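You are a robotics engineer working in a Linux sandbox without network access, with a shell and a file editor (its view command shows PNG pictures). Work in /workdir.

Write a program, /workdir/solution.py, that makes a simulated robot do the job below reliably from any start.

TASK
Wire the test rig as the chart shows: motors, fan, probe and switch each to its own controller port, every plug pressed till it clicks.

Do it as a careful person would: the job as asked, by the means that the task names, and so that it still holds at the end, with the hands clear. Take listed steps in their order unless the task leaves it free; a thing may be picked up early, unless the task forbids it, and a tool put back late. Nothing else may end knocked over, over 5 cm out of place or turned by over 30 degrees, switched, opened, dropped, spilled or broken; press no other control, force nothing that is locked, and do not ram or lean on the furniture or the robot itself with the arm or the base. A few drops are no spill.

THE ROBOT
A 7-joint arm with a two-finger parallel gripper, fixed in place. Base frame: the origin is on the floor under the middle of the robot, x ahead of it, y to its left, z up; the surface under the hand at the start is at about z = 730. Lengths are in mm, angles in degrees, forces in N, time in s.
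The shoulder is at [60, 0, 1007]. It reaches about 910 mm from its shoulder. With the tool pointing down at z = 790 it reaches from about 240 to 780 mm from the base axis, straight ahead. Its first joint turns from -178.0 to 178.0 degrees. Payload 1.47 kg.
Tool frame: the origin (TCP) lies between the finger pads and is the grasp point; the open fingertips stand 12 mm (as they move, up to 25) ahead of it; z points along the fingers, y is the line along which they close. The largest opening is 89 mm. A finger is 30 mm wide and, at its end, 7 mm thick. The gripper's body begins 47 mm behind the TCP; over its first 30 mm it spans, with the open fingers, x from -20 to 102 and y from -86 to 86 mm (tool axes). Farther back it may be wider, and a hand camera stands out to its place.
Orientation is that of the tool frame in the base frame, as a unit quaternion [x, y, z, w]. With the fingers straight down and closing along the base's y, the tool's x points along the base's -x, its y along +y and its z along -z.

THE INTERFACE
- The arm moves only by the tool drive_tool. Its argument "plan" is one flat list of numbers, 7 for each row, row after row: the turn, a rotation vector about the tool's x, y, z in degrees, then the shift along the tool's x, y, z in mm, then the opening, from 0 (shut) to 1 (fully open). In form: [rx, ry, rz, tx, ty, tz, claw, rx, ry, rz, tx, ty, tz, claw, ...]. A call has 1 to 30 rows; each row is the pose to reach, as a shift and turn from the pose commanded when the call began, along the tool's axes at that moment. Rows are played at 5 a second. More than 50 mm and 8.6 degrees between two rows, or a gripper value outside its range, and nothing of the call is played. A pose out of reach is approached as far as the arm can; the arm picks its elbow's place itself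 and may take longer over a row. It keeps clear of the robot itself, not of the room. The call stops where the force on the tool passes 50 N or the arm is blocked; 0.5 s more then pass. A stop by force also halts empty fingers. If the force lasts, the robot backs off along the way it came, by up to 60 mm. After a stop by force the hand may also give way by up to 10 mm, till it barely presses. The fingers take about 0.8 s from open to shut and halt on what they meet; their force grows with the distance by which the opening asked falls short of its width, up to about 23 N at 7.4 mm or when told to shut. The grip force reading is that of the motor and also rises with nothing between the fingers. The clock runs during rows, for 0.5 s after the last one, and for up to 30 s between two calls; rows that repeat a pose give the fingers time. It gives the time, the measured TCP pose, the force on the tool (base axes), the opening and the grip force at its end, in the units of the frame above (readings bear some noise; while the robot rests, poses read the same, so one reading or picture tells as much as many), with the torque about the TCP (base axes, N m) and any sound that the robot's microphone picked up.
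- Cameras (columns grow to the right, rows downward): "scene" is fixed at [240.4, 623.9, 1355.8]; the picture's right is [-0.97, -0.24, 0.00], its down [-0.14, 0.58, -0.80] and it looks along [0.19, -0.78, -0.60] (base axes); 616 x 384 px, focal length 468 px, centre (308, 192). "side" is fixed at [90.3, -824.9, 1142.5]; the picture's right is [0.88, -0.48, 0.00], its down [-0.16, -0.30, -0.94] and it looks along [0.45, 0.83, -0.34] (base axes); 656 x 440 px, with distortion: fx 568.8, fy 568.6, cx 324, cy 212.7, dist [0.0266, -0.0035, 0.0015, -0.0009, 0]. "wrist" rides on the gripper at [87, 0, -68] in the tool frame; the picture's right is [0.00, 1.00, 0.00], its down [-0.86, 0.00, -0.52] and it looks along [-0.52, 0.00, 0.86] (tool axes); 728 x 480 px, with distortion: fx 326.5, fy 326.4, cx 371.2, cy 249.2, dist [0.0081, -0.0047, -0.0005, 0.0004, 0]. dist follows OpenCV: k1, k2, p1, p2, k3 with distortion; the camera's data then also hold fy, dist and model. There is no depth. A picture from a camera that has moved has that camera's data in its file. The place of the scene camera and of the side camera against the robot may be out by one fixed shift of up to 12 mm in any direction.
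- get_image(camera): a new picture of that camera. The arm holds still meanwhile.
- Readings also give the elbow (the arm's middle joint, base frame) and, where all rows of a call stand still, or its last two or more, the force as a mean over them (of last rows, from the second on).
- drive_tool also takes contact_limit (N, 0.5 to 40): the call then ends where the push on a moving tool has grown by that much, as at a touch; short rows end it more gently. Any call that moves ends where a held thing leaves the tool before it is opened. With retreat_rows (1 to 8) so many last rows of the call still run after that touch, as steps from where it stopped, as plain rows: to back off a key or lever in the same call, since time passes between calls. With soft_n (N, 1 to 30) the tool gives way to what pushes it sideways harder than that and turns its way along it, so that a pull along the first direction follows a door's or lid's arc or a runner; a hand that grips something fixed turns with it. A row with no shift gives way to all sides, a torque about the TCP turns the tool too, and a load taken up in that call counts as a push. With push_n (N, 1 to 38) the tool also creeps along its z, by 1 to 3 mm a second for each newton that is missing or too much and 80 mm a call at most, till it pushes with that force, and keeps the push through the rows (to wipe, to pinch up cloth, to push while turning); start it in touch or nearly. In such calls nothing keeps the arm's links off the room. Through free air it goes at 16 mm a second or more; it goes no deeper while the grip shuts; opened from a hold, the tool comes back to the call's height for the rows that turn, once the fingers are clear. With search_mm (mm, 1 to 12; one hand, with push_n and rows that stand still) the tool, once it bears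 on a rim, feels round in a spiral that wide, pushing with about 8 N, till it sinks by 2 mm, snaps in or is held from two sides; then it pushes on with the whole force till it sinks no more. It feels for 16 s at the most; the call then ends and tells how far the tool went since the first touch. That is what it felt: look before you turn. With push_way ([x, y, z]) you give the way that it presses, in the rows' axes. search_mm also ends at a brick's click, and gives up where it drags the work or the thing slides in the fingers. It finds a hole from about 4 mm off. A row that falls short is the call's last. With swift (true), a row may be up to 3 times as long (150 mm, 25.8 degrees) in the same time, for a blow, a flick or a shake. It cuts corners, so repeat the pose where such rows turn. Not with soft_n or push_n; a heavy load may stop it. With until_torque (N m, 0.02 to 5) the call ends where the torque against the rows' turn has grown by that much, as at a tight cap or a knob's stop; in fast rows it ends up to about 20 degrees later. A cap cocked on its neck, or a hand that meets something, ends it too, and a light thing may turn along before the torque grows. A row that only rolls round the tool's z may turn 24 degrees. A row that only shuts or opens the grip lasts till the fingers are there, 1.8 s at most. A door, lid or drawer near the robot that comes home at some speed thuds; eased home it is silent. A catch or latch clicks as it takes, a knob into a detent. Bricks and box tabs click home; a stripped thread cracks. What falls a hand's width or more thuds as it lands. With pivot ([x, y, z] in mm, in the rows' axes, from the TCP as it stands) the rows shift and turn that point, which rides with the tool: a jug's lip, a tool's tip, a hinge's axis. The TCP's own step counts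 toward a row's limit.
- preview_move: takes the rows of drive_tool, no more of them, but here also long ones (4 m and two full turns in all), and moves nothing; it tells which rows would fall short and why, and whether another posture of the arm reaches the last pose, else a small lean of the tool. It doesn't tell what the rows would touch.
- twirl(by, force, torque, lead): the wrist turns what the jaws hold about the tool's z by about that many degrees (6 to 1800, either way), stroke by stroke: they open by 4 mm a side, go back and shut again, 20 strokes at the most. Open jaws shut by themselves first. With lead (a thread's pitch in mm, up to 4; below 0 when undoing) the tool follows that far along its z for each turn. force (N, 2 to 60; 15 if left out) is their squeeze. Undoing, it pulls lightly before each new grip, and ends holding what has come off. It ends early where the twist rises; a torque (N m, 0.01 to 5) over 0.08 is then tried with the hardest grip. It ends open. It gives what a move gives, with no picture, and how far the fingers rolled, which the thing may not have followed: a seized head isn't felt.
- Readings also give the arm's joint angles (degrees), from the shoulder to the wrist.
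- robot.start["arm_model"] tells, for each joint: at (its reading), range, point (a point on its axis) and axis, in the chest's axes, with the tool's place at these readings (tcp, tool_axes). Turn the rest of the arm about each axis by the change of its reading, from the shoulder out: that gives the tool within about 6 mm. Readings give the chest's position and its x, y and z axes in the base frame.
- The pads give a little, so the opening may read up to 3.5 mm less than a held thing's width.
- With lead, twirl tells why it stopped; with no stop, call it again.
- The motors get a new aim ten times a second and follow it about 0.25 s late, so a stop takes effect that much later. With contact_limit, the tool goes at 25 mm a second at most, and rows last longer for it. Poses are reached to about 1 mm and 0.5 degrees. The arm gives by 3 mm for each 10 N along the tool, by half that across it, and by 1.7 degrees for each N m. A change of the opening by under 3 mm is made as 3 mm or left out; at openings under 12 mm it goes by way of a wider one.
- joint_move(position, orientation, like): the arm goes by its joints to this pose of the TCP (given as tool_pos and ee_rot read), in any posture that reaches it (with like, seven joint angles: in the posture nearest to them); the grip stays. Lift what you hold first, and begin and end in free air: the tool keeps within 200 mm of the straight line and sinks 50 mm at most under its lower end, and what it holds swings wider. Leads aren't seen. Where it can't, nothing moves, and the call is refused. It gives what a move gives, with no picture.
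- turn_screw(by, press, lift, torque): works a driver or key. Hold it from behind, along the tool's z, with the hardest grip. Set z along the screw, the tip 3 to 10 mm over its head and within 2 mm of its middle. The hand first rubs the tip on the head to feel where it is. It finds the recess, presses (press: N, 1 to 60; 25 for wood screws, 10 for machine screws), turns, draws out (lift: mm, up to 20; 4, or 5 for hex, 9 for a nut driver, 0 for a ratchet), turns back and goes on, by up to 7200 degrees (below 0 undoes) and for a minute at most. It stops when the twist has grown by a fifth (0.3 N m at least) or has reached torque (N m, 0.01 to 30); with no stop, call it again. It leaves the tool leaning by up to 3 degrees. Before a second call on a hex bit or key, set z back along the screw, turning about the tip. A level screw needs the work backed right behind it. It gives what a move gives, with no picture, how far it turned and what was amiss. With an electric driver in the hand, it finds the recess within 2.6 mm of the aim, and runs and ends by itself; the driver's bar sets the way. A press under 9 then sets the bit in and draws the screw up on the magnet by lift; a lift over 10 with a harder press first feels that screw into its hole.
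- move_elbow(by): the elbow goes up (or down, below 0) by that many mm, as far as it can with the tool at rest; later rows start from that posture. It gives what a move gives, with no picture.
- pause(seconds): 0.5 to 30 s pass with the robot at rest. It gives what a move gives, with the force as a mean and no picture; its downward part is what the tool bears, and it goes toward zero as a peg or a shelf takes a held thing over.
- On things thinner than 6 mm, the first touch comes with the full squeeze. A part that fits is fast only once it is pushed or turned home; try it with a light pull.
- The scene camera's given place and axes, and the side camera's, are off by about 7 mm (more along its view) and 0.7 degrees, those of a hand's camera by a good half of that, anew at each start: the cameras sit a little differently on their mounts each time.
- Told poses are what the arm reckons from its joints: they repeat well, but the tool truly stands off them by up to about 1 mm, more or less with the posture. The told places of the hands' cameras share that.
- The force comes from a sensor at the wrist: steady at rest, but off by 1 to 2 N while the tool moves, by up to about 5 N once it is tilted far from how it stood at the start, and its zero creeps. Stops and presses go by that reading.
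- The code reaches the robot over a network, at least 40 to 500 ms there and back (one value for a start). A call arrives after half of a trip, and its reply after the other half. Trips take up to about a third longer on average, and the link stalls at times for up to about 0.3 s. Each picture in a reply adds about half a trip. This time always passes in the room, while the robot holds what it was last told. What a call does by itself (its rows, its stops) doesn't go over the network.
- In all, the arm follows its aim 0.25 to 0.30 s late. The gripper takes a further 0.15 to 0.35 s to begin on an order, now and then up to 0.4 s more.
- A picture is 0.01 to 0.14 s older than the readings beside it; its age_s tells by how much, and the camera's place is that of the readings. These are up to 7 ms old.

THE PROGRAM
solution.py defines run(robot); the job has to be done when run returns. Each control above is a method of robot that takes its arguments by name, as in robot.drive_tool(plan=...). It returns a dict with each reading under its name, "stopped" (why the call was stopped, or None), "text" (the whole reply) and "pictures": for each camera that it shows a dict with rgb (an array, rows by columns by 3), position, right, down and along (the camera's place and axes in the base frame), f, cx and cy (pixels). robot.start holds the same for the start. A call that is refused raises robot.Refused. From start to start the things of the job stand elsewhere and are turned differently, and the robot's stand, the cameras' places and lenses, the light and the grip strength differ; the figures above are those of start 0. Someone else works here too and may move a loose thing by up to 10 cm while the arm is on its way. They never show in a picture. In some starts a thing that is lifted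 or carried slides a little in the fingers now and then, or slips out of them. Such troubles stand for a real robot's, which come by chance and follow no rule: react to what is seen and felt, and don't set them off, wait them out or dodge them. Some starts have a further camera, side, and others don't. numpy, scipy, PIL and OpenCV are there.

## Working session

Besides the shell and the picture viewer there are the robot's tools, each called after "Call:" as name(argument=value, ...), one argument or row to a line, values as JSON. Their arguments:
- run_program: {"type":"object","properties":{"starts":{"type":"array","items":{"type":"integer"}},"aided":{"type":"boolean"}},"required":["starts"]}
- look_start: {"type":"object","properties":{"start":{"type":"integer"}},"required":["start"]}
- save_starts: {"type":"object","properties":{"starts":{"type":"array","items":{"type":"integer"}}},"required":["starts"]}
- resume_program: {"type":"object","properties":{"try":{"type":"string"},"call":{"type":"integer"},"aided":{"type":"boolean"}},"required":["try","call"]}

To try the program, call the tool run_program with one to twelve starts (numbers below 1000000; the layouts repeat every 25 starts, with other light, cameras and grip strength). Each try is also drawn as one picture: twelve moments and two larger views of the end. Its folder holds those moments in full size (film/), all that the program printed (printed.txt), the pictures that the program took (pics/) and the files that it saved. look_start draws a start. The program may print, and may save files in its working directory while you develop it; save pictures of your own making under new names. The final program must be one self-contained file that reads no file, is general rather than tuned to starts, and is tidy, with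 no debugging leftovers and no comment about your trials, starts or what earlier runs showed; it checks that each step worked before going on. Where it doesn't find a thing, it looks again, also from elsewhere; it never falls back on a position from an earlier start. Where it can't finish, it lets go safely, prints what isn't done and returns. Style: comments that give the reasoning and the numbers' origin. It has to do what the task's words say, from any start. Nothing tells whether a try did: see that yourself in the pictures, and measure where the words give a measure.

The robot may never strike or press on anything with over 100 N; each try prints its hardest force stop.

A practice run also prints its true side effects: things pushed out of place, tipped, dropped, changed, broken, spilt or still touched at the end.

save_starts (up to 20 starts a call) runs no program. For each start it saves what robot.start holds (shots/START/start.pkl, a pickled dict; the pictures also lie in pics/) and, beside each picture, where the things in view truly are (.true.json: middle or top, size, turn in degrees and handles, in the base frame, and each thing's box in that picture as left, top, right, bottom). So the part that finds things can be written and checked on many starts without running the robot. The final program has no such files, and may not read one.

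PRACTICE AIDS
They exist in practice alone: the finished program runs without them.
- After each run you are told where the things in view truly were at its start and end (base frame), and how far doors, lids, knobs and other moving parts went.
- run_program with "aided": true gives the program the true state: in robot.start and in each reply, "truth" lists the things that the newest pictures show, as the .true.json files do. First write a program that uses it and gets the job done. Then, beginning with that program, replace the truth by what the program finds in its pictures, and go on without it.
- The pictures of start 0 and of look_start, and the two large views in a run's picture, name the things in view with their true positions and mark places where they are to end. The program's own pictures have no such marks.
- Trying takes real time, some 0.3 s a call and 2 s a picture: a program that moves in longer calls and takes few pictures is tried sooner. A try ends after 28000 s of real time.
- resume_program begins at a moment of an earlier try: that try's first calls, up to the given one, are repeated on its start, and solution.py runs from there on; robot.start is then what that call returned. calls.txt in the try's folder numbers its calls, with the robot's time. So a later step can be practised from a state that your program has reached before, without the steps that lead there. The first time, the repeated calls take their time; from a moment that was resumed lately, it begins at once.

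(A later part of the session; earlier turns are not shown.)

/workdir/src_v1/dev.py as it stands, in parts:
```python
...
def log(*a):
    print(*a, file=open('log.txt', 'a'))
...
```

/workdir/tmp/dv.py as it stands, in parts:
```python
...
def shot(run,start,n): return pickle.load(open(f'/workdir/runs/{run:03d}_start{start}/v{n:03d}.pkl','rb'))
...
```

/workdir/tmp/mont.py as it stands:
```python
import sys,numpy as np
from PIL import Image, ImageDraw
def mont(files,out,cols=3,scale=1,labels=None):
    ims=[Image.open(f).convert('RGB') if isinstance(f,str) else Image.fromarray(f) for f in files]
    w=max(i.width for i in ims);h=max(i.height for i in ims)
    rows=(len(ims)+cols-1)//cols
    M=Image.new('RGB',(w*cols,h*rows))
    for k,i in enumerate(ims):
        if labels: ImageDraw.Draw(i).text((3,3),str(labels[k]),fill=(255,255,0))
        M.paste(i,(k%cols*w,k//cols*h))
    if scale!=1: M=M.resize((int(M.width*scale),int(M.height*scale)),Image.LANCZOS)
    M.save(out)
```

View /workdir/runs/017_start4/film.png

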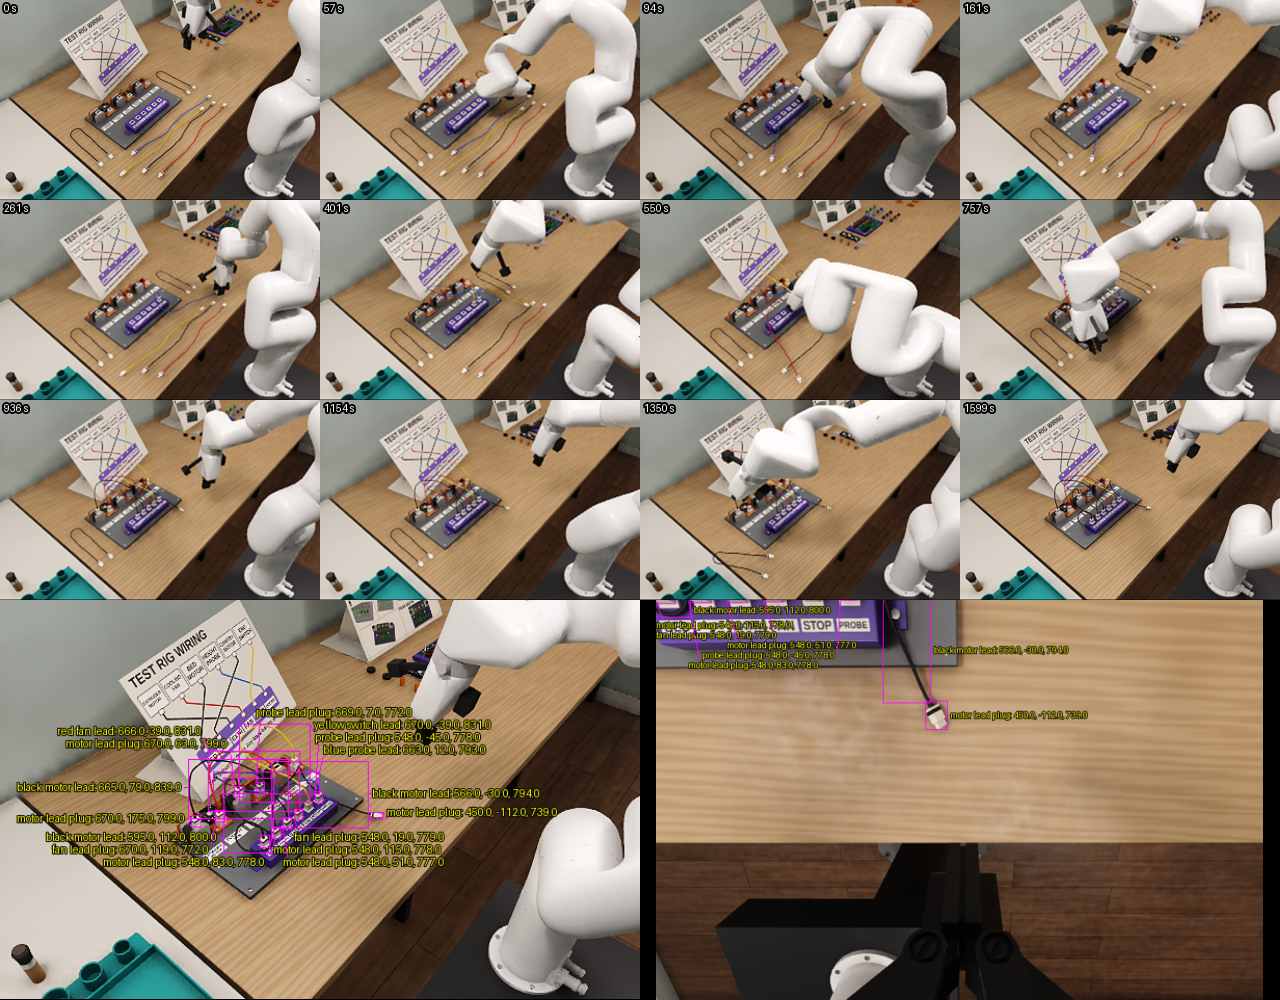

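```bash
cd /workdir && for s in 2 3; do echo "== $s"; grep -E "^(rig|SEEN|LAY|PICK|SEATED|TROUBLE|HOOKED|refused|  grip)|pop" runs/017_start$s/log.txt | cut -c1-130 | grep -v '^SEEN' ; done
```

```text
== 2
rig [599.3  84.8 730. ] -0.07922169383028128 [-5.6  1.1  1.3 -0.   0.4  0.1] 0.1487055348521227
LAY <blue [464.1 347.8 734.2] y93 d2 r-1 s1.00> [-136.1  270.7    4. ] -> 121 [-230.  250.    5.] 0
PICK <blue [375.4 328.7 735.2] y127 d1 r-5 s1.00> [-229.1  250.     5. ] (0, -80, 40)
  grip early -1.4 behind 14.3 open 14.1
SEATED (0, -80, 40) 180 (0, 0) [ 1.3  0.  -1.3]
LAY <blue [510.2 -65.1 737. ] y-90 d-0 r-59 s0.95> [ -88.9 -158.     7.1] -> -112 [-110. -350.    5.] 180
PICK <blue [ 496.4 -262.4  734.9] y-107 d-0 r-84 s0.89> [-104.8 -355.     5. ] (122, -28, 34)
  grip early 0.2 behind 11.9 open 9.9
SEATED (122, -28, 34) -90 (0, 0) [ 0.3 -0.2 -0.1]
PICK <yellow [420.1 -24.1 734.5] y-137 d2 r-1 s0.75> [-184.9 -114.6    4.2] (0, -48, 40)
TROUBLE the yellow plug is no longer where it was
TROUBLE found no way to lay the yellow plug out
TROUBLE found no way to lay the yellow plug out
TROUBLE found no way to lay the yellow plug out
TROUBLE found no way to lay the yellow plug out
TROUBLE found no way to lay the yellow plug out
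TROUBLE found no way to lay the yellow plug out
TROUBLE found no way to lay the yellow plug out
PICK <red [ 364.7 -187.2  735. ] y-100 d1 r-19 s0.91> [-235.7 -280.2    4.9] (0, -16, 40)
  grip early -0.6 behind 14.2 open 14.1
SEATED (0, -16, 40) 180 (0, 0) [ 0.5 -0.  -0.3]
TROUBLE a plug was not seen
PICK <red [362.5 248.5 734.2] y158 d3 r5 s0.86> [-244.5  166.3    3.8] (122, 84, 34)
  grip early -1.0 behind 11.8 open 14.4
SEATED (122, 84, 34) 180 (0, 0) [ 0.9  0.1 -0.7]
PICK <black [ 530.4 -190.9  734.5] y-81 d2 r1 s1.00> [ -67.3 -283.7    4.1] (0, 16, 40)
  grip early -0.1 behind 14.5 open 14.1
SEATED (0, 16, 40) 180 (0, 0) [0.2 0.3 0.2]
PICK <black [420.1 249.9 733.4] y172 d-0 r0 s0.91> [-187.4  166.     3.4] (122, 140, 62)
  grip early -0.9 behind 11.9 open 14.1
SEATED (122, 140, 62) 180 (0, 0) [ 0.4 -0.1 -0.9]
LAY <black [ 648.2 -173.2  731.4] y173 d2 r-0 s1.00> [  41.2 -257.     1.2] -> -170 [-130. -350.    5.] 180
LAY <black [680.3 335.2 735.8] y172 d-0 r1 s1.00> [ 72.7 251.5   5.8] -> 161 [-130.  250.    5.] 0
LAY <black [470.7 303.2 734.1] y-165 d1 r1 s1.00> [-136.7  216.2    4. ] -> -176 [-210.  250.    5.] 180
PICK <black [399.  336.7 735.2] y-177 d1 r0 s1.00> [-208.7  251.1    5. ] (0, 48, 40)
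  grip early -0.4 behind 14.6 open 14.1
  grip early -0.5 behind 13.4 open 14.1
SEATED (0, 48, 40) 180 (0, 0) [ 0.5  0.1 -0.4]
refused [-31.1 -10.   57.5 120.  -32.3  60.  -58.3]
TROUBLE found no way to lay the black plug out
TROUBLE found no way to lay the black plug out
TROUBLE found no way to lay the black plug out
TROUBLE found no way to lay the black plug out
TROUBLE found no way to lay the black plug out
TROUBLE found no way to lay the black plug out
TROUBLE found no way to lay the black plug out
TROUBLE found no way to lay the black plug out
LAY <black [ 480.8 -259.7  733.9] y174 d1 r-0 s1.00> [-126.  -343.7    3.7] -> 176 [-190. -350.    5.] 180
PICK <black [ 417.9 -264.5  735.2] y175 d2 r0 s1.00> [-188.9 -349.     5. ] (0, 80, 40)
  grip early 0.4 behind 13.8 open 14.1
TROUBLE the black plug did not go in
PICK <black [ 604.3 -194.3  734.9] y7 d-1 r1 s1.00> [  13.3 -278.     5. ] (0, 80, 40)
  grip early 0.2 behind 14.9 open 14.1
  grip early 0.4 behind 11.8 open 14.1
  grip early 0.1 behind 14.0 open 14.1
   t1735 [575.9 165.4 809.3] F [0.6 0.3 1.2] op 14.1 q [  34   19  -19  133  -36    3 -127] pop 
TROUBLE the black plug did not go in
PICK <black [ 470.6 -104.7  736.6] y117 d-2 r6 s1.00> [-132.  -182.6    6.9] (0, 80, 40)
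  grip early -0.9 behind 13.6 open 14.4
SEATED (0, 80, 40) 180 (0, 0) [ 0.  -0.3 -0.5]
LAY <black [ 636.3 -111.9  750.7] y-138 d-11 r8 s1.00> [  31.4 -201.9   22.2] -> -121 [-150. -175.    5.] 180
LAY <black [457.6 -69.7 737.1] y-168 d-10 r18 s0.81> [-149.2 -156.4    8.5] -> 141 [-210.  250.    5.] 180
LAY <black [499.8 297.5 737.5] y146 d21 r5 s0.95> [-106.   216.8    4.6] -> -121 [-150. -175.    5.] 180
TROUBLE the black plug is no longer where it was
LAY <black [496.4 297.5 738.9] y147 d-0 r11 s0.84> [-109.9  216.9    9. ] -> -121 [-150. -175.    5.] 180
TROUBLE the black plug is no longer where it was
PICK <black [497.5 298.9 735.1] y151 d1 r9 s0.74> [-109.1  217.9    5. ] (122, 28, 62)
  grip early -0.7 behind 11.3 open 14.1
TROUBLE the black plug did not go in
LAY <black [536.3 288.6 735.9] y-125 d11 r8 s0.84> [-67.8 197.3   4.3] -> -121 [-150. -175.    5.] 180
TROUBLE the fingers missed the black plug
LAY <black [535.9 288.8 736.2] y-126 d8 r4 s1.00> [-68.4 197.5   5.1] -> -121 [-150. -175.    5.] 180
TROUBLE the black plug is no longer where it was
LAY <black [538.9 281.4 735.2] y157 d2 r-75 s0.71> [-68.1 199.6   5. ] -> -121 [-150. -175.    5.] 180
TROUBLE the black plug is no longer where it was
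== 3
rig [498.4 -14.7 730. ] 0.006693306257704128 [ 0.8  0.7 -6.4 -0.3  0.2 -0.3] 0.1211096482763684
PICK <blue [ 424.2 -265.4  733.9] y-88 d2 r0 s0.95> [ -73.9 -258.7    3.6] (0, -80, 40)
  grip early -0.7 behind 13.7 open 14.0
SEATED (0, -80, 40) 180 (-1.5, 0) [ 1.4  0.  -1.1]
LAY <blue [392.2 179.9 735.6] y117 d5 r7 s0.92> [-109.7  201.7    4.9] -> -131 [-190. -300.    5.] 180
PICK <blue [ 313.2 -307.2  735.1] y-126 d0 r9 s1.00> [-189.8 -299.     5. ] (122, -28, 34)
  grip early -0.6 behind 12.6 open 14.0
SEATED (122, -28, 34) 180 (0, 0) [ 0.4  0.3 -0.4]
PICK <yellow [373.  224.1 735.4] y89 d2 r-2 s1.00> [-125.2  246.8    5.1] (0, -48, 40)
  grip early -0.6 behind 15.2 open 14.0
  grip early -0.4 behind 13.4 open 14.0
TROUBLE the yellow plug did not go in
PICK <yellow [ 339.3 -192.   737.9] y-104 d1 r-24 s0.83> [-160.9 -185.1    7.8] (0, -48, 40)
TROUBLE the fingers did not shut on the yellow plug's sides
LAY <yellow [386.1 202.4 740.2] y144 d3 r49 s0.92> [-118.8  221.7    9.9] -> 148 [-190.  250.    5.] 180
LAY <yellow [308.6 187.1 738.4] y-161 d1 r55 s0.97> [-197.3  199.2    8.2] -> -113 [-90.  75.   5.] 180
TROUBLE the fingers missed the yellow plug
LAY <yellow [307.6 192.8 738.8] y-167 d-0 r56 s0.94> [-198.5  205.7    8.8] -> -83 [-90.  50.   5.] 180
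PICK <yellow [385.2  71.4 739.2] y-83 d4 r0 s0.92> [-112.2   78.2    8.7] (0, -48, 40)
refused [ 128.7   63.9 -109.6  123.    -4.    84.8   86.4]
refused [120.5  54.1 -77.9 134.9  -1.3  66.3 115.3]
  grip early -0.6 behind 13.4 open 10.0
SEATED (0, -48, 40) 90 (-1.5, 0) [ 0.1  0.3 -1.2]
PICK <yellow [ 363.4 -167.4  738.4] y-93 d-8 r-28 s0.79> [-135.4 -160.6    9.5] (122, -140, 34)
TROUBLE something lies under the fingers beside the yellow plug
LAY <yellow [ 363.5 -167.6  738.3] y-91 d-7 r-28 s0.95> [-135.  -160.9    9.2] -> 121 [-150.  200.    5.] 180
LAY <yellow [341.3 176.2 734.7] y133 d-2 r10 s0.55> [-162.5  196.7    5. ] -> -130 [-190. -275.    5.] 180
PICK <yellow [ 314.  -279.3  737. ] y-130 d-0 r-73 s1.00> [-189.6 -270.7    7. ] (122, -140, 34)
  grip early -0.5 behind 11.3 open 10.0
SEATED (122, -140, 34) -90 (0, 0) [ 0.  -0.1 -0.1]
LAY <red [285.4 190.2 735.6] y92 d2 r-0 s1.00> [-213.2  212.9    5.4] -> 95 [-170.  225.    5.] 0
PICK <red [330.4 203.  735. ] y93 d0 r1 s1.00> [-168.3  225.7    5. ] (0, -16, 40)
refused [-106.6   34.   104.   163.    49.2   40.  -133.9]
  grip early -0.8 behind 13.3 open 14.0
SEATED (0, -16, 40) 180 (0, 0) [-1.1 -0.  -1. ]
PICK <red [ 287.8 -237.2  734.9] y-162 d1 r0 s1.00> [-218.2 -225.     4.8] (122, 84, 34)
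  grip early -0.9 behind 12.7 open 14.0
SEATED (122, 84, 34) 180 (0, 0) [ 0.2  0.1 -0.6]
LAY <black [ 425.4 -272.7  735.5] y-116 d6 r3 s0.99> [ -76.4 -265.2    4.6] -> -127 [-130. -275.    5.] 0
PICK <black [ 374.5 -281.6  735. ] y-124 d0 r0 s0.89> [-128.4 -273.6    5. ] (0, 16, 40)
  grip early -0.6 behind 13.6 open 14.0
SEATED (0, 16, 40) 180 (0, 0) [ 0.3  0.3 -1. ]
TROUBLE found no way to lay the black plug out
TROUBLE found no way to lay the black plug out
TROUBLE found no way to lay the black plug out
TROUBLE found no way to lay the black plug out
TROUBLE found no way to lay the black plug out
TROUBLE found no way to lay the black plug out
TROUBLE found no way to lay the black plug out
TROUBLE found no way to lay the black plug out
LAY <black [ 506.1 -274.7  733.9] y-172 d-1 r-1 s1.00> [  -0.2 -261.2    4. ] -> -159 [-110. -350.    5.] 180
PICK <black [ 393.9 -360.6  735.1] y-171 d1 r-0 s1.00> [-112.3 -347.2    5. ] (0, 48, 40)
  grip early -0.7 behind 14.7 open 14.0
  grip early -0.5 behind 13.6 open 14.0
TROUBLE the black plug cannot reach its socket in this grip
LAY <black [ 393.5 -359.4  735.3] y-172 d1 r0 s1.00> [-112.8 -345.8    5.2] -> -174 [-190. -350.    5.] 180
PICK <black [ 315.1 -363.   735.1] y-177 d1 r0 s1.00> [-191.3 -348.7    5. ] (0, 48, 40)
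  grip early -0.6 behind 14.0 open 14.0
SEATED (0, 48, 40) 180 (0, 0) [ 0.5  0.3 -0.9]
TROUBLE found no way to lay the black plug out
TROUBLE found no way to lay the black plug out
TROUBLE found no way to lay the black plug out
TROUBLE found no way to lay the black plug out
TROUBLE found no way to lay the black plug out
TROUBLE found no way to lay the black plug out
TROUBLE a plug was not seen
TROUBLE a plug was not seen
LAY <black [533.5 243.9 735.9] y-177 d-1 r0 s1.00> [ 27.2 258.1   5.9] -> -177 [-110.  250.    5.] 180
TROUBLE a plug was not seen
LAY <black [398.7 236.4 735.6] y-153 d-1 r0 s1.00> [-106.7  247.5    5.7] -> -139 [-90. 200.   5.] 180
PICK <black [415.1 191.2 735.1] y-134 d1 r2 s1.00> [-88.7 200.1   5. ] (0, 80, 40)
  grip early -0.8 behind 14.0 open 14.0
refused [ 121.2   54.8 -104.1  152.2   89.1   50.7  112.9]
SEATED (0, 80, 40) 180 (-1.5, 0) [ 1.5 -0.3 -1.5]
TROUBLE found no way to lay the black plug out
TROUBLE found no way to lay the black plug out
TROUBLE found no way to lay the black plug out
TROUBLE found no way to lay the black plug out
TROUBLE found no way to lay the black plug out
TROUBLE found no way to lay the black plug out
TROUBLE found no way to lay the black plug out
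TROUBLE found no way to lay the black plug out
```

```bash
cd /workdir && for s in 8 11; do echo "== $s"; grep -E "^(rig|SEEN|LAY|PICK|SEATED|TROUBLE|HOOKED|refused|  grip)|pop" runs/017_start$s/log.txt | cut -c1-130 | grep -v '^SEEN' | uniq -c | cut -c6- ; done; cat tmp/dv.py
```

```text
== 8
 1 rig [497.8 -63.9 730. ] 0.01661678023043689 [ 0.  -1.4 -1.4  0.  -0.1  0.4] 0.374794908533864
 1 PICK <blue [413.7 187.5 734.9] y89 d1 r-1 s0.96> [-84.  259.4   4.7] (0, -80, 40)
 1   grip early -0.5 behind 12.6 open 14.1
 1 SEATED (0, -80, 40) 180 (0, 0) [ 0.6  0.3 -0.6]
 1 LAY <blue [ 419.5 -234.8  737.1] y-78 d1 r87 s0.92> [ -76.7 -178.7    6.9] -> -145 [-210. -225.    5.] 0
 1 PICK <blue [ 295.2 -282.2  737.1] y-131 d0 r-79 s0.89> [-208.  -224.3    7. ] (122, -28, 34)
 1   grip early -0.7 behind 12.6 open 9.9
 1 SEATED (122, -28, 34) -90 (-1.5, 0) [ 0.2 -0.1 -1. ]
 1 PICK <yellow [ 325.6 -334.3  735.6] y-104 d2 r-2 s0.89> [-174.4 -278.     5.4] (0, -48, 40)
 1   grip early -0.4 behind 13.4 open 14.1
 1 TROUBLE the yellow plug did not go in
 1 PICK <yellow [370.4  82.2 734.4] y90 d2 r-0 s0.92> [-127.4  154.2    4.1] (0, -48, 40)
 1   grip early -0.6 behind 13.7 open 14.1
 1 TROUBLE the yellow plug did not go in
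 1 LAY <yellow [ 326.8 -267.9  735.5] y-164 d4 r-46 s0.72> [-178.8 -206.1    4.9] -> -156 [-210. -250.    5.] 180
 1 TROUBLE the yellow plug is no longer where it was
 1 LAY <yellow [ 328.4 -267.7  739.1] y-165 d13 r-45 s0.86> [-177.1 -205.8    7.3] -> -157 [-210. -250.    5.] 180
 1 TROUBLE the yellow plug is no longer where it was
 1 LAY <yellow [ 327.9 -267.6  739.1] y-166 d11 r-41 s0.78> [-177.6 -205.5    7.6] -> -158 [-210. -250.    5.] 180
 3 TROUBLE a plug was not seen
 1 PICK <red [ 377.6 -381.5  734.2] y-91 d-0 r-17 s0.80> [-120.5 -325.5    4.2] (0, -16, 40)
 1   grip early -0.4 behind 13.7 open 14.1
 1 TROUBLE the red plug cannot reach its socket in this grip
 1 LAY <red [ 377.4 -382.1  733.3] y-82 d0 r-3 s0.95> [-119.4 -326.1    3.3] -> -102 [-190. -325.    5.] 0
 1 PICK <red [ 309.  -383.3  735.1] y-103 d1 r-2 s0.97> [-190.7 -327.2    5. ] (0, -16, 40)
 1   grip early -0.2 behind 13.7 open 14.1
 1 SEATED (0, -16, 40) 180 (0, 0) [ 0.5  0.4 -0.6]
 1 LAY <red [ 305.4 -223.2  740.1] y140 d-20 r-53 s0.84> [-198.2 -154.4   12.7] -> -126 [-170. -250.    5.] 180
 1 TROUBLE the red plug is no longer where it was
 1 TROUBLE found no way to lay the red plug out
 4 TROUBLE a plug was not seen
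 1 PICK <red [ 307.2 -230.1  736. ] y168 d7 r-51 s0.90> [-198.5 -164.5    5. ] (122, 84, 34)
 1 TROUBLE the red plug is no longer where it was
 1 PICK <red [ 308.  -228.7  737. ] y169 d7 r-50 s0.90> [-197.7 -163.2    6. ] (122, 84, 34)
 1 TROUBLE the red plug is no longer where it was
 1 PICK <black [ 368.2 -212.2  735.2] y-105 d3 r-1 s0.73> [-131.7 -156.     4.7] (0, 16, 40)
 1 TROUBLE something lies under the fingers beside the black plug
 1 LAY <black [294.2 185.7 735. ] y100 d2 r2 s0.83> [-204.9  257.6    4.8] -> 67 [-90. 250.   5.] 0
 1 LAY <black [ 528.  -368.7  735.9] y-175 d0 r4 s0.97> [  22.1 -305.6    5.8] -> -169 [ -90. -350.    5.] 180
 1 LAY <black [541.4 176.6 734.1] y179 d1 r-3 s0.97> [ 35.6 240.7   4. ] -> 178 [-110.  250.    5.] 180
 1 TROUBLE a plug was not seen
 1 LAY <black [ 411.5 -410.6  734.7] y175 d-2 r3 s0.89> [ -94.4 -346.     5. ] -> 177 [-170. -350.    5.] 180
 1 PICK <black [ 336.  -412.9  735. ] y173 d-0 r1 s0.84> [-169.9 -348.     5. ] (0, 16, 40)
 1   grip early -0.4 behind 13.0 open 14.1
 1 SEATED (0, 16, 40) 180 (0, 0) [-0.3  0.  -0.9]
 8 TROUBLE found no way to lay the black plug out
 1 LAY <black [400.1 187.  744.8] y-152 d-3 r-3 s0.91> [-104.7  247.2   15.3] -> -135 [-70. 200.   5.] 180
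 1 LAY <black [440.9 147.7 735. ] y-128 d-0 r-0 s0.84> [-61.8 205.3   5. ] -> -129 [-90. 175.   5.] 180
 1 PICK <black [412.7 118.2 735. ] y-128 d0 r0 s0.87> [-90.  175.8   5. ] (0, 48, 40)
 1   grip early -0.7 behind 14.1 open 14.1
 1 SEATED (0, 48, 40) 180 (0, 0) [ 0.5  0.1 -0.3]
 2 TROUBLE a plug was not seen
 2 TROUBLE found no way to lay the black plug out
 1 LAY <black [400.8 183.1 733.3] y62 d0 r2 s0.77> [-93.3 254.1   3.3] -> 136 [-210.  250.    5.] 0
 1 PICK <black [290.5 188.9 735.2] y120 d2 r-5 s0.84> [-211.3  259.8    5. ] (122, -84, 62)
 1   grip early -1.0 behind 11.8 open 14.1
 1 SEATED (122, -84, 62) 180 (0, 0) [ 0.7  0.2 -0.7]
 1 PICK <black [ 366.3 -216.4  734.6] y-101 d3 r-5 s0.74> [-133.1 -160.3    4.1] (0, 80, 40)
 1 TROUBLE the black plug is no longer where it was
 7 TROUBLE a plug was not seen
== 11
 1 rig [497.4  34.8 730. ] 0.01784713833813827 [ 1.4  0.2  5.2  0.   0.1 -0.1] 0.2625518803416613
 1 PICK <blue [ 419.6 -192.2  734.7] y-90 d1 r0 s1.00> [ -77.9 -235.     4.6] (0, -80, 40)
 1   grip early -0.5 behind 13.7 open 13.9
 1 SEATED (0, -80, 40) 180 (0, 0) [-0.7 -0.1 -1.7]
 1 LAY <blue [409.1 241.2 734.8] y106 d7 r-0 s0.95> [-90.4 214.1   3.9] -> -131 [-190. -300.    5.] 180
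 1 PICK <blue [ 311.  -258.   735.1] y-133 d1 r7 s0.74> [-191.9 -298.7    5. ] (122, -28, 34)
 1 TROUBLE the fingers did not shut on the blue plug's sides
 1 LAY <blue [ 311.4 -257.1  737.4] y-128 d2 r19 s0.78> [-190.9 -298.2    7. ] -> 120 [-150.  175.    5.] 180
 1 PICK <blue [341.4 209.7 735.2] y101 d1 r-1 s1.00> [-157.4  182.8    5. ] (122, -28, 34)
 1   grip early -0.6 behind 11.8 open 13.9
 1 SEATED (122, -28, 34) 180 (0, 0) [ 0.4 -0.4 -0.4]
 1 PICK <yellow [ 388.8 -220.7  735.2] y-73 d3 r-8 s0.83> [-106.3 -263.1    4.7] (0, -48, 40)
 1   grip early -0.3 behind 13.8 open 13.9
 1 SEATED (0, -48, 40) 180 (0, 0) [ 0.1  0.3 -0.9]
 1 PICK <yellow [302.2 208.  734.5] y113 d0 r-0 s0.90> [-198.3  180.6    4.4] (122, -140, 34)
 1 TROUBLE something lies under the fingers beside the yellow plug
 1 LAY <yellow [301.8 208.3 733.9] y109 d-1 r-2 s0.74> [-198.1  181.2    4. ] -> 121 [-150.  200.    5.] 0
 1 LAY <yellow [339.7 239.  735.1] y136 d1 r4 s0.87> [-163.3  209.8    5. ] -> -130 [-190. -275.    5.] 180
 1 PICK <yellow [ 310.6 -232.7  734.9] y-126 d-0 r19 s0.74> [-191.5 -274.     5. ] (122, -140, 34)
 1 TROUBLE the fingers did not shut on the yellow plug's sides
 1 LAY <yellow [ 310.2 -231.9  737.3] y-125 d2 r20 s0.86> [-191.8 -273.2    7. ] -> 121 [-150.  200.    5.] 180
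 1 PICK <yellow [334.5 242.8 735.1] y101 d1 r-1 s1.00> [-164.4  215.9    5. ] (122, -140, 34)
 1   grip early -0.7 behind 12.5 open 13.9
 1 SEATED (122, -140, 34) 180 (0, 0) [ 0.3 -0.6 -0.3]
 1 PICK <red [343.2 145.4 734.7] y95 d1 r1 s0.93> [-154.8  118.6    4.6] (0, -16, 40)
 1   grip early -0.6 behind 14.6 open 13.9
 1   grip early -0.5 behind 12.6 open 13.9
 1 SEATED (0, -16, 40) 180 (0, 0) [-1.2 -0.2 -1. ]
 1 PICK <red [ 369.1 -266.9  734.1] y-132 d2 r3 s0.89> [-133.7 -307.6    3.8] (122, 84, 34)
 1   grip early -0.6 behind 11.6 open 13.9
 1 SEATED (122, 84, 34) 180 (0, 0) [ 0.4 -0.1 -0.5]
 1 LAY <black [282.  277.2 735.1] y99 d1 r2 s0.97> [-216.5  250.3    5. ] -> 94 [-150.  250.    5.] 0
 1 LAY <black [468.3 298.8 734.6] y168 d-4 r-1 s0.92> [-36.8 265.6   5.1] -> 175 [-110.  250.    5.] 180
 1 PICK <black [393.2 282.5 735. ] y-175 d0 r1 s0.84> [-112.1  247.1    5. ] (0, 16, 40)
 1   grip early -0.7 behind 14.4 open 13.9
 1 SEATED (0, 16, 40) 180 (0, 0) [-0.  -0.4 -1. ]
 8 TROUBLE found no way to lay the black plug out
 1 PICK <black [347.6 278.6 734.8] y89 d1 r0 s0.99> [-149.5  251.9    4.6] (0, 48, 40)
 1   grip early -0.3 behind 13.8 open 13.9
 1 SEATED (0, 48, 40) 180 (0, 0) [ 0.1 -0.2 -0.3]
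 1 PICK <black [ 314.7 -164.8  735.1] y-154 d1 r1 s0.90> [-189.9 -203.1    4.9] (122, -84, 62)
 1   grip early -0.6 behind 11.8 open 13.9
 1 SEATED (122, -84, 62) 180 (0, 0) [ 0.5  0.2 -0.6]
 1 LAY <black [ 599.3 -211.8  735.6] y174 d5 r3 s0.99> [  93.9 -245.8    4.9] -> -168 [ -90. -350.    5.] 0
 1 PICK <black [ 414.1 -311.6  735.3] y-175 d2 r-4 s0.84> [ -91.3 -347.2    5. ] (0, 80, 40)
 1   grip early -0.7 behind 13.3 open 13.9
 1 refused [119.5  62.9 -98.  148.7  85.9  47.1 143.4]
 1 SEATED (0, 80, 40) 180 (1.5, 0) [0.2 0.3 1.8]
 8 TROUBLE found no way to lay the black plug out
import glob,pickle,time,sys,os
exec(''.join(open(p).read() for p in sorted(glob.glob('/workdir/src/p[0-9]*.py'))))
from mont import *
np.set_printoptions(suppress=True,linewidth=200,precision=1)
def log(*a): pass
def shot(run,start,n): return pickle.load(open(f'/workdir/runs/{run:03d}_start{start}/v{n:03d}.pkl','rb'))
def calib(run,s):
    V=[View(shot(run,s,k)) for k in range(1,6)]; rig,m,e=calibrate(V,calibrate(V[:1],find_rig(V[0]))[0]); return rig,m,white_balance(V[0],rig)
```

```bash
cd /workdir && ls runs/017_start3/film | head -20; cat tmp/mont.py; grep -n -E "^(PIC|SEEN|SEATED|TROUBLE|LAY|PICK)" runs/017_start3/log.txt | awk '/PIC /{p=$2; next} {print p, $0}' | cut -c1-70 | tail -75 | head -60
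```

```text
00_0s.png
01_55s.png
02_108s.png
03_221s.png
04_339s.png
05_517s.png
06_715s.png
07_891s.png
08_1105s.png
09_1605s.png
10_2010s.png
11_2462s.png
import sys,numpy as np
from PIL import Image, ImageDraw
def mont(files,out,cols=3,scale=1,labels=None):
    ims=[Image.open(f).convert('RGB') if isinstance(f,str) else Image.fromarray(f) for f in files]
    w=max(i.width for i in ims);h=max(i.height for i in ims)
    rows=(len(ims)+cols-1)//cols
    M=Image.new('RGB',(w*cols,h*rows))
    for k,i in enumerate(ims):
        if labels: ImageDraw.Draw(i).text((3,3),str(labels[k]),fill=(255,255,0))
        M.paste(i,(k%cols*w,k//cols*h))
    if scale!=1: M=M.resize((int(M.width*scale),int(M.height*scale)),Image.LANCZOS)
    M.save(out)
89 989:PICK <yellow [ 314.  -279.3  737. ] y-130 d-0 r-73 s1.00> [-189
93 1032:SEATED (122, -140, 34) -90 (0, 0) [ 0.  -0.1 -0.1]
93 1035:LAY <red [285.4 190.2 735.6] y92 d2 r-0 s1.00> [-213.2  212.9 
96 1059:PICK <red [330.4 203.  735. ] y93 d0 r1 s1.00> [-168.3  225.7 
100 1114:SEATED (0, -16, 40) 180 (0, 0) [-1.1 -0.  -1. ]
105 1135:SEEN aaaaaad
105 1143:PICK <red [ 287.8 -237.2  734.9] y-162 d1 r0 s1.00> [-218.2 -
109 1188:SEATED (122, 84, 34) 180 (0, 0) [ 0.2  0.1 -0.6]
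109 1197:LAY <black [ 425.4 -272.7  735.5] y-116 d6 r3 s0.99> [ -76.4 
112 1223:PICK <black [ 374.5 -281.6  735. ] y-124 d0 r0 s0.89> [-128.4
116 1265:SEATED (0, 16, 40) 180 (0, 0) [ 0.3  0.3 -1. ]
121 1284:SEEN aaaaa
121 1290:TROUBLE found no way to lay the black plug out
126 1308:SEEN aaaaa
126 1314:TROUBLE found no way to lay the black plug out
131 1332:SEEN aaaaad
131 1339:TROUBLE found no way to lay the black plug out
136 1357:SEEN aaaaad
136 1364:TROUBLE found no way to lay the black plug out
141 1382:SEEN aaaaa
141 1388:TROUBLE found no way to lay the black plug out
146 1406:SEEN aaaaa
146 1412:TROUBLE found no way to lay the black plug out
151 1430:SEEN aaaaa
151 1436:TROUBLE found no way to lay the black plug out
156 1454:SEEN aaaaa
156 1460:TROUBLE found no way to lay the black plug out
161 1478:SEEN aaaaa
161 1489:LAY <black [ 506.1 -274.7  733.9] y-172 d-1 r-1 s1.00> [  -0.
164 1512:PICK <black [ 393.9 -360.6  735.1] y-171 d1 r-0 s1.00> [-112.
168 1536:TROUBLE the black plug cannot reach its socket in this grip
173 1555:SEEN aaaaa
173 1566:LAY <black [ 393.5 -359.4  735.3] y-172 d1 r0 s1.00> [-112.8 
176 1589:PICK <black [ 315.1 -363.   735.1] y-177 d1 r0 s1.00> [-191.3
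180 1632:SEATED (0, 48, 40) 180 (0, 0) [ 0.5  0.3 -0.9]
185 1653:SEEN aaaa
185 1658:TROUBLE found no way to lay the black plug out
190 1676:SEEN aaaa
190 1681:TROUBLE found no way to lay the black plug out
195 1699:SEEN aaaad
195 1705:TROUBLE found no way to lay the black plug out
200 1723:SEEN aaaa
200 1728:TROUBLE found no way to lay the black plug out
205 1746:SEEN aaaa
205 1751:TROUBLE found no way to lay the black plug out
210 1769:SEEN aaaa
210 1774:TROUBLE found no way to lay the black plug out
215 1792:SEEN aaa
215 1796:TROUBLE a plug was not seen
220 1814:SEEN aaa
220 1818:TROUBLE a plug was not seen
225 1836:SEEN aaaa
225 1845:LAY <black [533.5 243.9 735.9] y-177 d-1 r0 s1.00> [ 27.2 258
228 1873:TROUBLE a plug was not seen
233 1891:SEEN aaaaa
233 1902:LAY <black [398.7 236.4 735.6] y-153 d-1 r0 s1.00> [-106.7  2
236 1926:PICK <black [415.1 191.2 735.1] y-134 d1 r2 s1.00> [-88.7 200
240 1988:SEATED (0, 80, 40) 180 (-1.5, 0) [ 1.5 -0.3 -1.5]
245 2009:SEEN aaa
245 2013:TROUBLE found no way to lay the black plug out
```

```bash
cd /workdir/tmp && python -c "
from dv import *
L=[shot(17,3,n)['rgb'] for n in (117,119,181,182,241,242)]
mont(L,'a.png',cols=2,labels=[117,119,181,182,241,242])
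"; sed -n 1284,1290p ../runs/017_start3/log.txt; sed -n 1653,1658p ../runs/017_start3/log.txt; sed -n 2009,2013p ../runs/017_start3/log.txt
```

```text
SEEN aaaaa
  plug <black [ 499.7 -231.7  733.3] y-174 d-2 r-0 s1.00> [   1.3 -217.1    3.3] 2
  plug <black [436.9 133.9 734.6] y78 d1 r-1 s1.00> [-61.4 148.5   4.6] 3
  plug <black [536.2 200.3 735. ] y-176 d-3 r1 s0.99> [ 37.8 214.9   5. ] 2
  plug <black [533.2 244.1 735.1] y-176 d-2 r0 s1.00> [ 34.9 258.8   5.1] 2
  plug <black [ 505.8 -275.1  733.8] y-172 d-1 r-0 s1.00> [   7.4 -260.4    3.8] 2
TROUBLE found no way to lay the black plug out
SEEN aaaa
  plug <black [533.5 244.3 735.1] y-176 d-1 r0 s1.00> [ 35.1 259.    5.1] 2
  plug <black [436.9 134.  734.9] y78 d2 r-1 s1.00> [-61.4 148.7   4.9] 3
  plug <black [536.3 200.6 735. ] y-175 d-3 r-1 s0.97> [ 38.  215.3   5. ] 2
  plug <black [ 467.7 -195.6  739.6] y-138 d22 r-56 s0.92> [ -30.7 -180.9    9.6] 2
TROUBLE found no way to lay the black plug out
SEEN aaa
  plug <black [497.9 170.  738.2] y144 d21 r-3 s1.00> [ -0.5 184.7   8.2] 2
  plug <black [436.9 134.  734.4] y79 d1 r-1 s1.00> [-61.5 148.7   4.4] 3
  plug <black [ 467.5 -195.3  740.9] y-138 d23 r-57 s0.94> [ -30.8 -180.6   10.9] 2
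TROUBLE found no way to lay the black plug out
```

View /workdir/tmp/a.png

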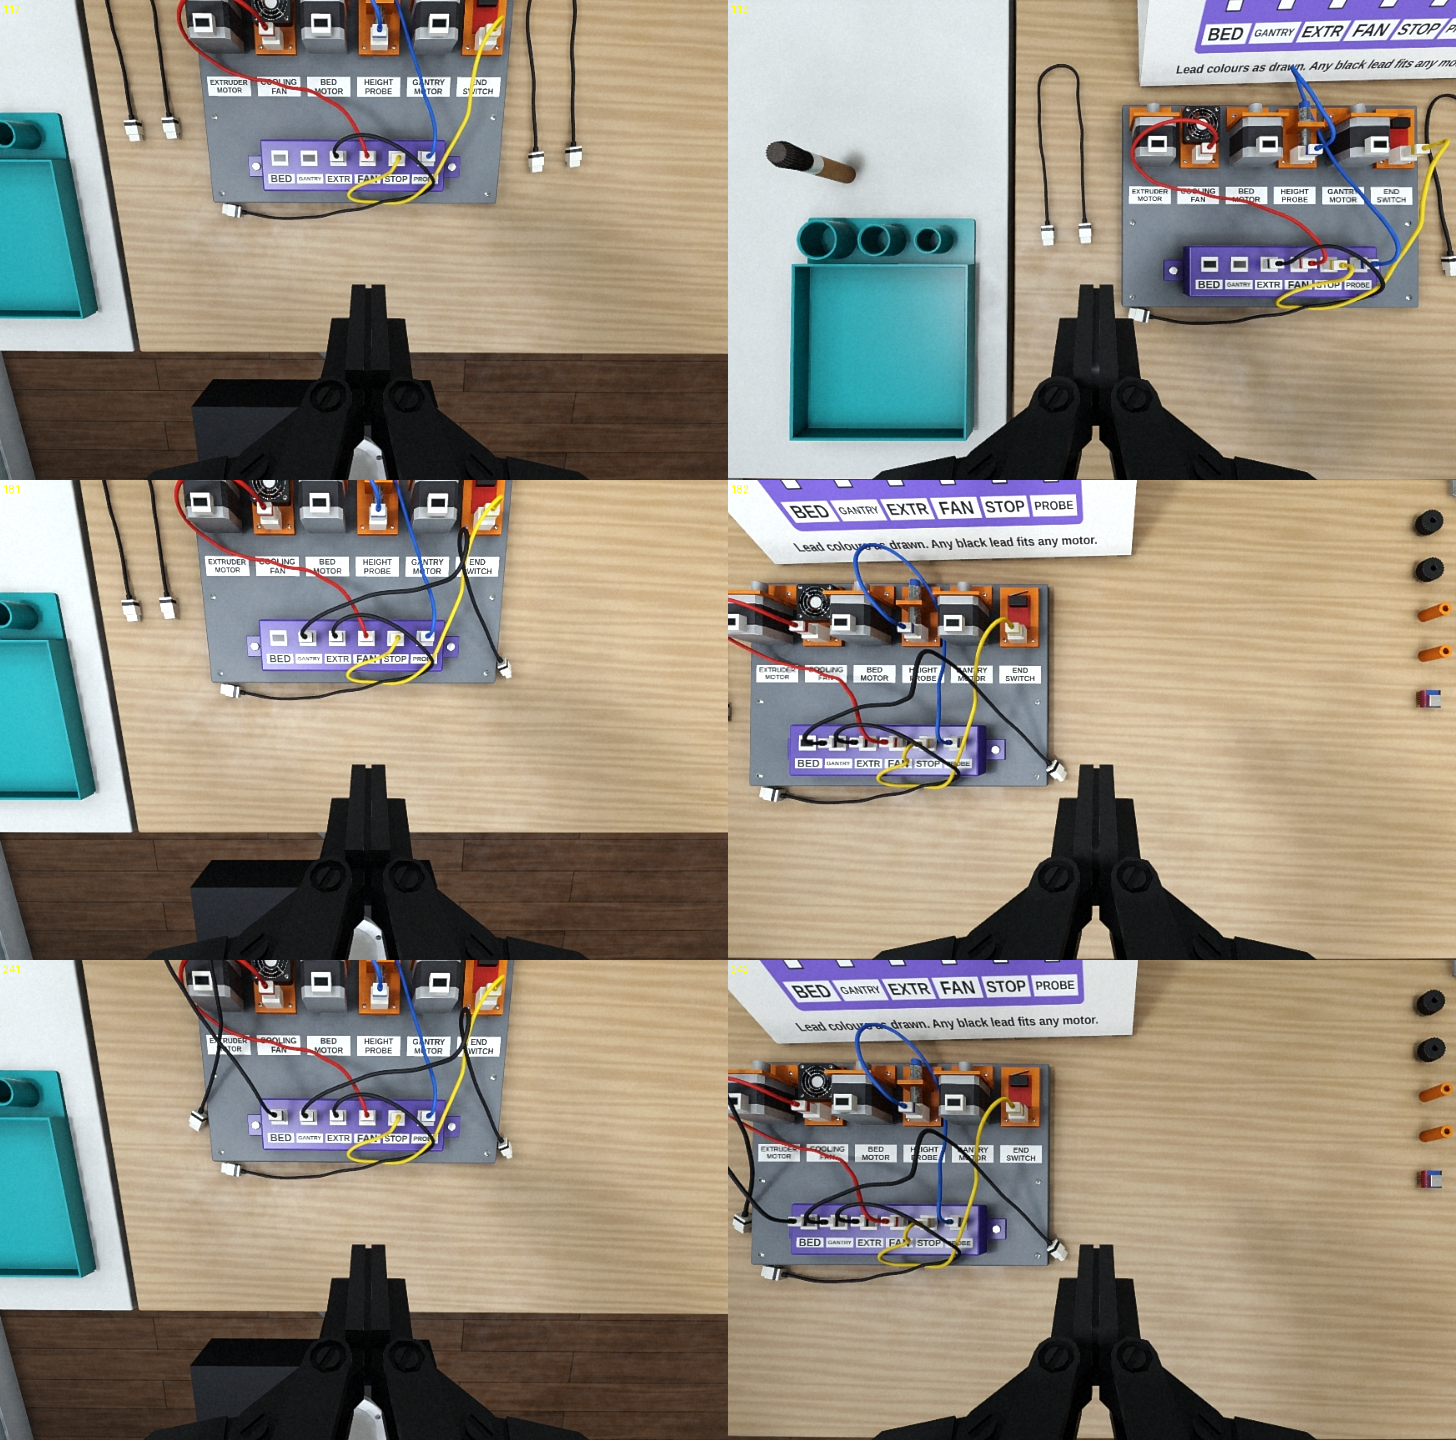

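```bash
cd /workdir && cat > ctx.sh <<'EOF'
#!/bin/bash
# usage: ctx.sh RUN START pattern : events with the number of the last picture and line number
grep -n -E "^(PIC |$3)" runs/$1_start$2/log.txt | awk '/:PIC /{p=$2; next} {print "pic" p, $0}' | cut -c1-${4:-110}
EOF
chmod +x ctx.sh; for s in 2 3 8; do echo == $s; ./ctx.sh 017 $s "TROUBLE.*(go in|no longer|missed|shut on|under the|cannot reach)"; done; for s in 4 6 11; do echo == $s; ./ctx.sh 017 $s "TROUBLE.*(go in|no longer|missed|shut on|under the|cannot reach)"; done
```

```text
== 2
pic31 229:TROUBLE the yellow plug is no longer where it was
pic173 1519:TROUBLE the black plug did not go in
pic184 2040:TROUBLE the black plug did not go in
pic215 2233:TROUBLE the black plug is no longer where it was
pic221 2260:TROUBLE the black plug is no longer where it was
pic230 2758:TROUBLE the black plug did not go in
pic237 2796:TROUBLE the fingers missed the black plug
pic243 2827:TROUBLE the black plug is no longer where it was
pic249 2856:TROUBLE the black plug is no longer where it was
== 3
pic32 593:TROUBLE the yellow plug did not go in
pic39 638:TROUBLE the fingers did not shut on the yellow plug's sides
pic54 732:TROUBLE the fingers missed the yellow plug
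pic78 915:TROUBLE something lies under the fingers beside the yellow plug
pic168 1536:TROUBLE the black plug cannot reach its socket in this grip
== 8
pic31 353:TROUBLE the yellow plug did not go in
pic40 778:TROUBLE the yellow plug did not go in
pic46 814:TROUBLE the yellow plug is no longer where it was
pic52 846:TROUBLE the yellow plug is no longer where it was
pic83 1013:TROUBLE the red plug cannot reach its socket in this grip
pic101 1140:TROUBLE the red plug is no longer where it was
pic132 1302:TROUBLE the red plug is no longer where it was
pic138 1333:TROUBLE the red plug is no longer where it was
pic145 1378:TROUBLE something lies under the fingers beside the black plug
pic259 2130:TROUBLE the black plug is no longer where it was
== 4
pic32 194:TROUBLE the blue plug is no longer where it was
pic38 229:TROUBLE the blue plug is no longer where it was
== 6
pic38 299:TROUBLE the fingers did not shut on the yellow plug's sides
pic51 411:TROUBLE the red plug is no longer where it was
== 11
pic25 160:TROUBLE the fingers did not shut on the blue plug's sides
pic48 360:TROUBLE something lies under the fingers beside the yellow plug
pic61 449:TROUBLE the fingers did not shut on the yellow plug's sides
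```

```bash
cd /workdir/tmp && python -c "
from dv import *
K=[(2,173),(2,184),(2,230),(3,32),(8,31),(8,40)]
L=[shot(17,s,n)['rgb'] for s,n in K]
mont(L,'a.png',cols=2,labels=K)
"; cd ..; for a in "2 1519" "2 2040" "2 2758" "3 593" "8 353" "8 778"; do set -- $a; echo "== $a"; head -$2 runs/017_start$1/log.txt | tac | sed '/^  grip/q' | tac | grep -E "band|rig offset|press|peck" | awk '/peck/{printf "\n%s:", $3; next} /press/{printf " %s/%s", $(NF-3), $(NF-1); next} {printf "%s", $0}' | cut -c1-120 | head -8; echo; done
```

```text
== 2 1519
   band -0.2 0.93   rig offset [-0.29, -0.32, 0.52] 220 341
0.7: -1.2/3.2 -0.0/5.0 0.4/6.4 0.6/8.8
1.6: -0.6/1.7 -0.2/4.7 0.8/7.0 0.9/9.9
1.1: 0.1/0.2 0.1/3.5 -0.1/8.2
0.5: -0.6/1.8 0.6/4.5 0.8/5.9 0.9/9.6
0.6: -0.6/0.3 0.4/2.6 0.4/6.0 0.3/9.6
0.8: -0.0/0.7 0.2/3.4 0.2/6.7 0.3/9.3
0.7: -0.6/1.8 -0.4/5.9 -0.4/8.9

== 2 2040
   band -1.3 0.96   rig offset [-0.47, -0.02, 0.23] 219 352
1.4: -0.8/1.8 0.4/4.0 0.6/6.8 0.8/8.6
1.4: -0.4/6.5 0.7/4.6 1.1/7.6 2.3/9.7 2.5/11.4 3.0/14.3 3.3/16.4 3.6/18.2 3.8/18.7 3.9/21.1 4.1/23.5 4.3/24.8 4.8/26.9
1.0: 0.2/0.2 1.4/2.5 2.3/5.1 2.8/7.6 3.1/10.2 3.1/13.0 5.1/12.5 5.4/16.1 7.0/16.2 7.0/17.9 7.1/20.9 7.1/24.5 7.1/27.4
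1.3: 0.5/0.0 1.4/2.1 1.6/5.7 1.7/9.4 1.4/12.7 1.6/13.7 1.6/16.1 1.7/18.3 2.0/19.6 2.1/22.4 2.3/24.0 3.5/24.7 4.6/26.9
1.2: 0.1/0.0 2.1/0.3 4.0/0.0 5.8/2.2 5.9/6.9 5.9/10.3 5.9/14.8 5.8/17.4 6.0/19.8 6.3/20.2 6.3/24.1 6.4/24.1 6.5/25.8 6.5
1.2: -0.1/0.0 2.2/0.1 3.6/0.0 5.6/0.1 7.0/2.0 7.1/6.3 7.1/9.8 7.1/14.2 7.1/17.9 7.1/21.1 7.1/24.7 7.1/28.2
1.0: 0.1/0.0 2.3/0.4 4.5/0.2 6.0/1.0 7.0/3.5 7.0/6.8 7.0/11.2 7.0/15.0 7.0/18.3 7.1/21.6 7.1/25.6 7.1/29.1

== 2 2758
   band -1.0 0.83   rig offset [-0.67, -1.04, 0.41] 193 221
1.0: 0.0/0.0 1.7/-0.2 3.2/1.4 3.8/3.7 3.8/6.4 3.8/9.4 3.9/12.3 3.7/15.3 3.8/18.0 3.8/21.1 3.8/24.1 3.7/27.5
0.9: -0.1/0.0 2.2/0.2 2.9/1.8 3.1/4.2 3.2/7.2 3.2/10.3 2.9/13.4 3.1/15.5 3.5/18.4 3.3/21.8 3.4/23.7 3.4/26.6
1.0: 0.8/-0.2 2.6/0.0 3.6/2.2 3.8/6.0 4.1/8.6 4.4/10.3 4.6/14.3 4.7/16.0 4.9/19.0 5.6/20.3 6.4/21.7 6.8/23.3 6.8/24.6 7.
0.9: 0.1/-0.1 1.9/0.1 3.5/2.5 3.4/5.7 3.5/8.5 3.5/11.5 3.8/13.4 3.8/16.1 3.8/19.4 3.7/22.3 3.8/24.5 3.8/27.3
1.0: 0.0/-0.3 2.0/-0.3 3.4/0.7 3.4/4.5 3.5/7.3 3.6/10.4 3.5/13.0 3.6/15.8 3.7/17.8 3.6/18.4 3.7/21.8 3.8/22.3 3.7/25.5 3
0.3: 0.6/0.4 2.4/0.1 4.5/0.3 4.8/2.9 4.9/4.0 4.9/7.3 4.8/10.3 4.9/13.6 4.9/15.3 5.0/18.2 5.0/21.6 4.9/24.7 4.9/26.3
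0.6: 0.0/0.2 2.0/0.1 3.6/0.6 4.6/2.8 4.8/4.5 5.4/6.3 5.9/7.4 5.8/10.3 6.1/12.1 6.1/14.3 6.2/17.4 6.3/19.9 6.2/21.4 6.2/2

== 3 593
   band -0.1 0.96   rig offset [-0.14, -0.25, -0.18] 449 469
0.1: -0.6/0.7 0.6/3.1 0.9/7.8
-0.2: 0.4/0.1 0.3/5.4 0.4/10.0
-0.1: 0.1/-0.3 0.4/4.3 0.5/9.3
-0.4: -0.5/1.0 0.7/3.5 1.3/5.9 2.0/9.7 2.9/12.0 3.2/14.1 3.6/17.9 3.9/19.2 4.4/21.8 5.3/22.8 6.5/24.7 8.0/28.4
-0.3: -0.1/0.0 1.9/0.7 2.9/2.5 3.8/6.0 4.2/9.4 5.7/11.1 6.2/13.5 8.0/15.4 8.0/20.6 8.0/26.6
-0.3: 0.5/-0.2 2.6/0.0 2.9/4.2 3.1/8.4 2.9/11.9 3.0/15.4 3.1/18.9 3.4/22.7 6.3/21.0 6.2/24.0 6.6/28.0
-0.6: 0.6/0.1 2.3/0.4 3.5/0.1 5.9/0.2 7.0/2.9 7.9/7.3 7.9/12.1 8.0/17.8 8.0/23.7 8.0/29.4

== 8 353
   band 1.3 0.92   rig offset [-0.01, -0.19, 0.22] 247 424
1.0: -1.3/1.6 -0.6/7.8
1.6: -1.5/4.0 -1.0/7.6
2.6: -0.7/3.5 -0.6/8.5
3.6: -1.8/5.7 -1.8/9.8
5.9: -0.4/1.6 -0.1/8.0
2.4: -2.1/2.5 -1.6/7.4
2.7: -0.4/5.0 -0.2/12.4

== 8 778
   band -0.2 0.97   rig offset [-0.13, -0.44, -0.36] 296 437
3.0: -2.3/1.8 -1.8/4.3 -1.5/7.2
10.1: -0.8/2.5 -0.7/5.1 0.6/5.4 1.1/9.0 2.0/11.4 2.7/14.3 3.0/18.8 3.0/23.3 3.2/27.1
0.1: -0.1/1.8 0.3/4.5 0.7/7.6
0.2: 0.7/0.8 1.6/2.9 2.3/3.8 2.8/6.5 2.9/9.2 2.9/12.7 3.0/16.5 3.0/19.1 3.2/23.2 3.3/26.7
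0.0: -0.1/1.4 0.8/3.9 1.8/6.7 1.9/9.6 2.1/11.1 2.3/14.5 2.7/17.5 3.1/19.5 3.2/22.5 3.4/26.4
0.1: 0.1/0.2 1.9/0.8 3.0/2.5 4.3/4.5 4.4/7.9 4.4/10.8 4.4/14.7 4.3/18.8 4.4/22.1 4.6/25.8 4.6/29.6
-0.1: 0.1/0.8 1.8/1.8 2.9/3.4 3.4/6.3 3.8/8.9 4.1/11.4 4.6/14.4 4.9/16.9 5.1/20.4 5.1/23.8 5.1/28.2
```

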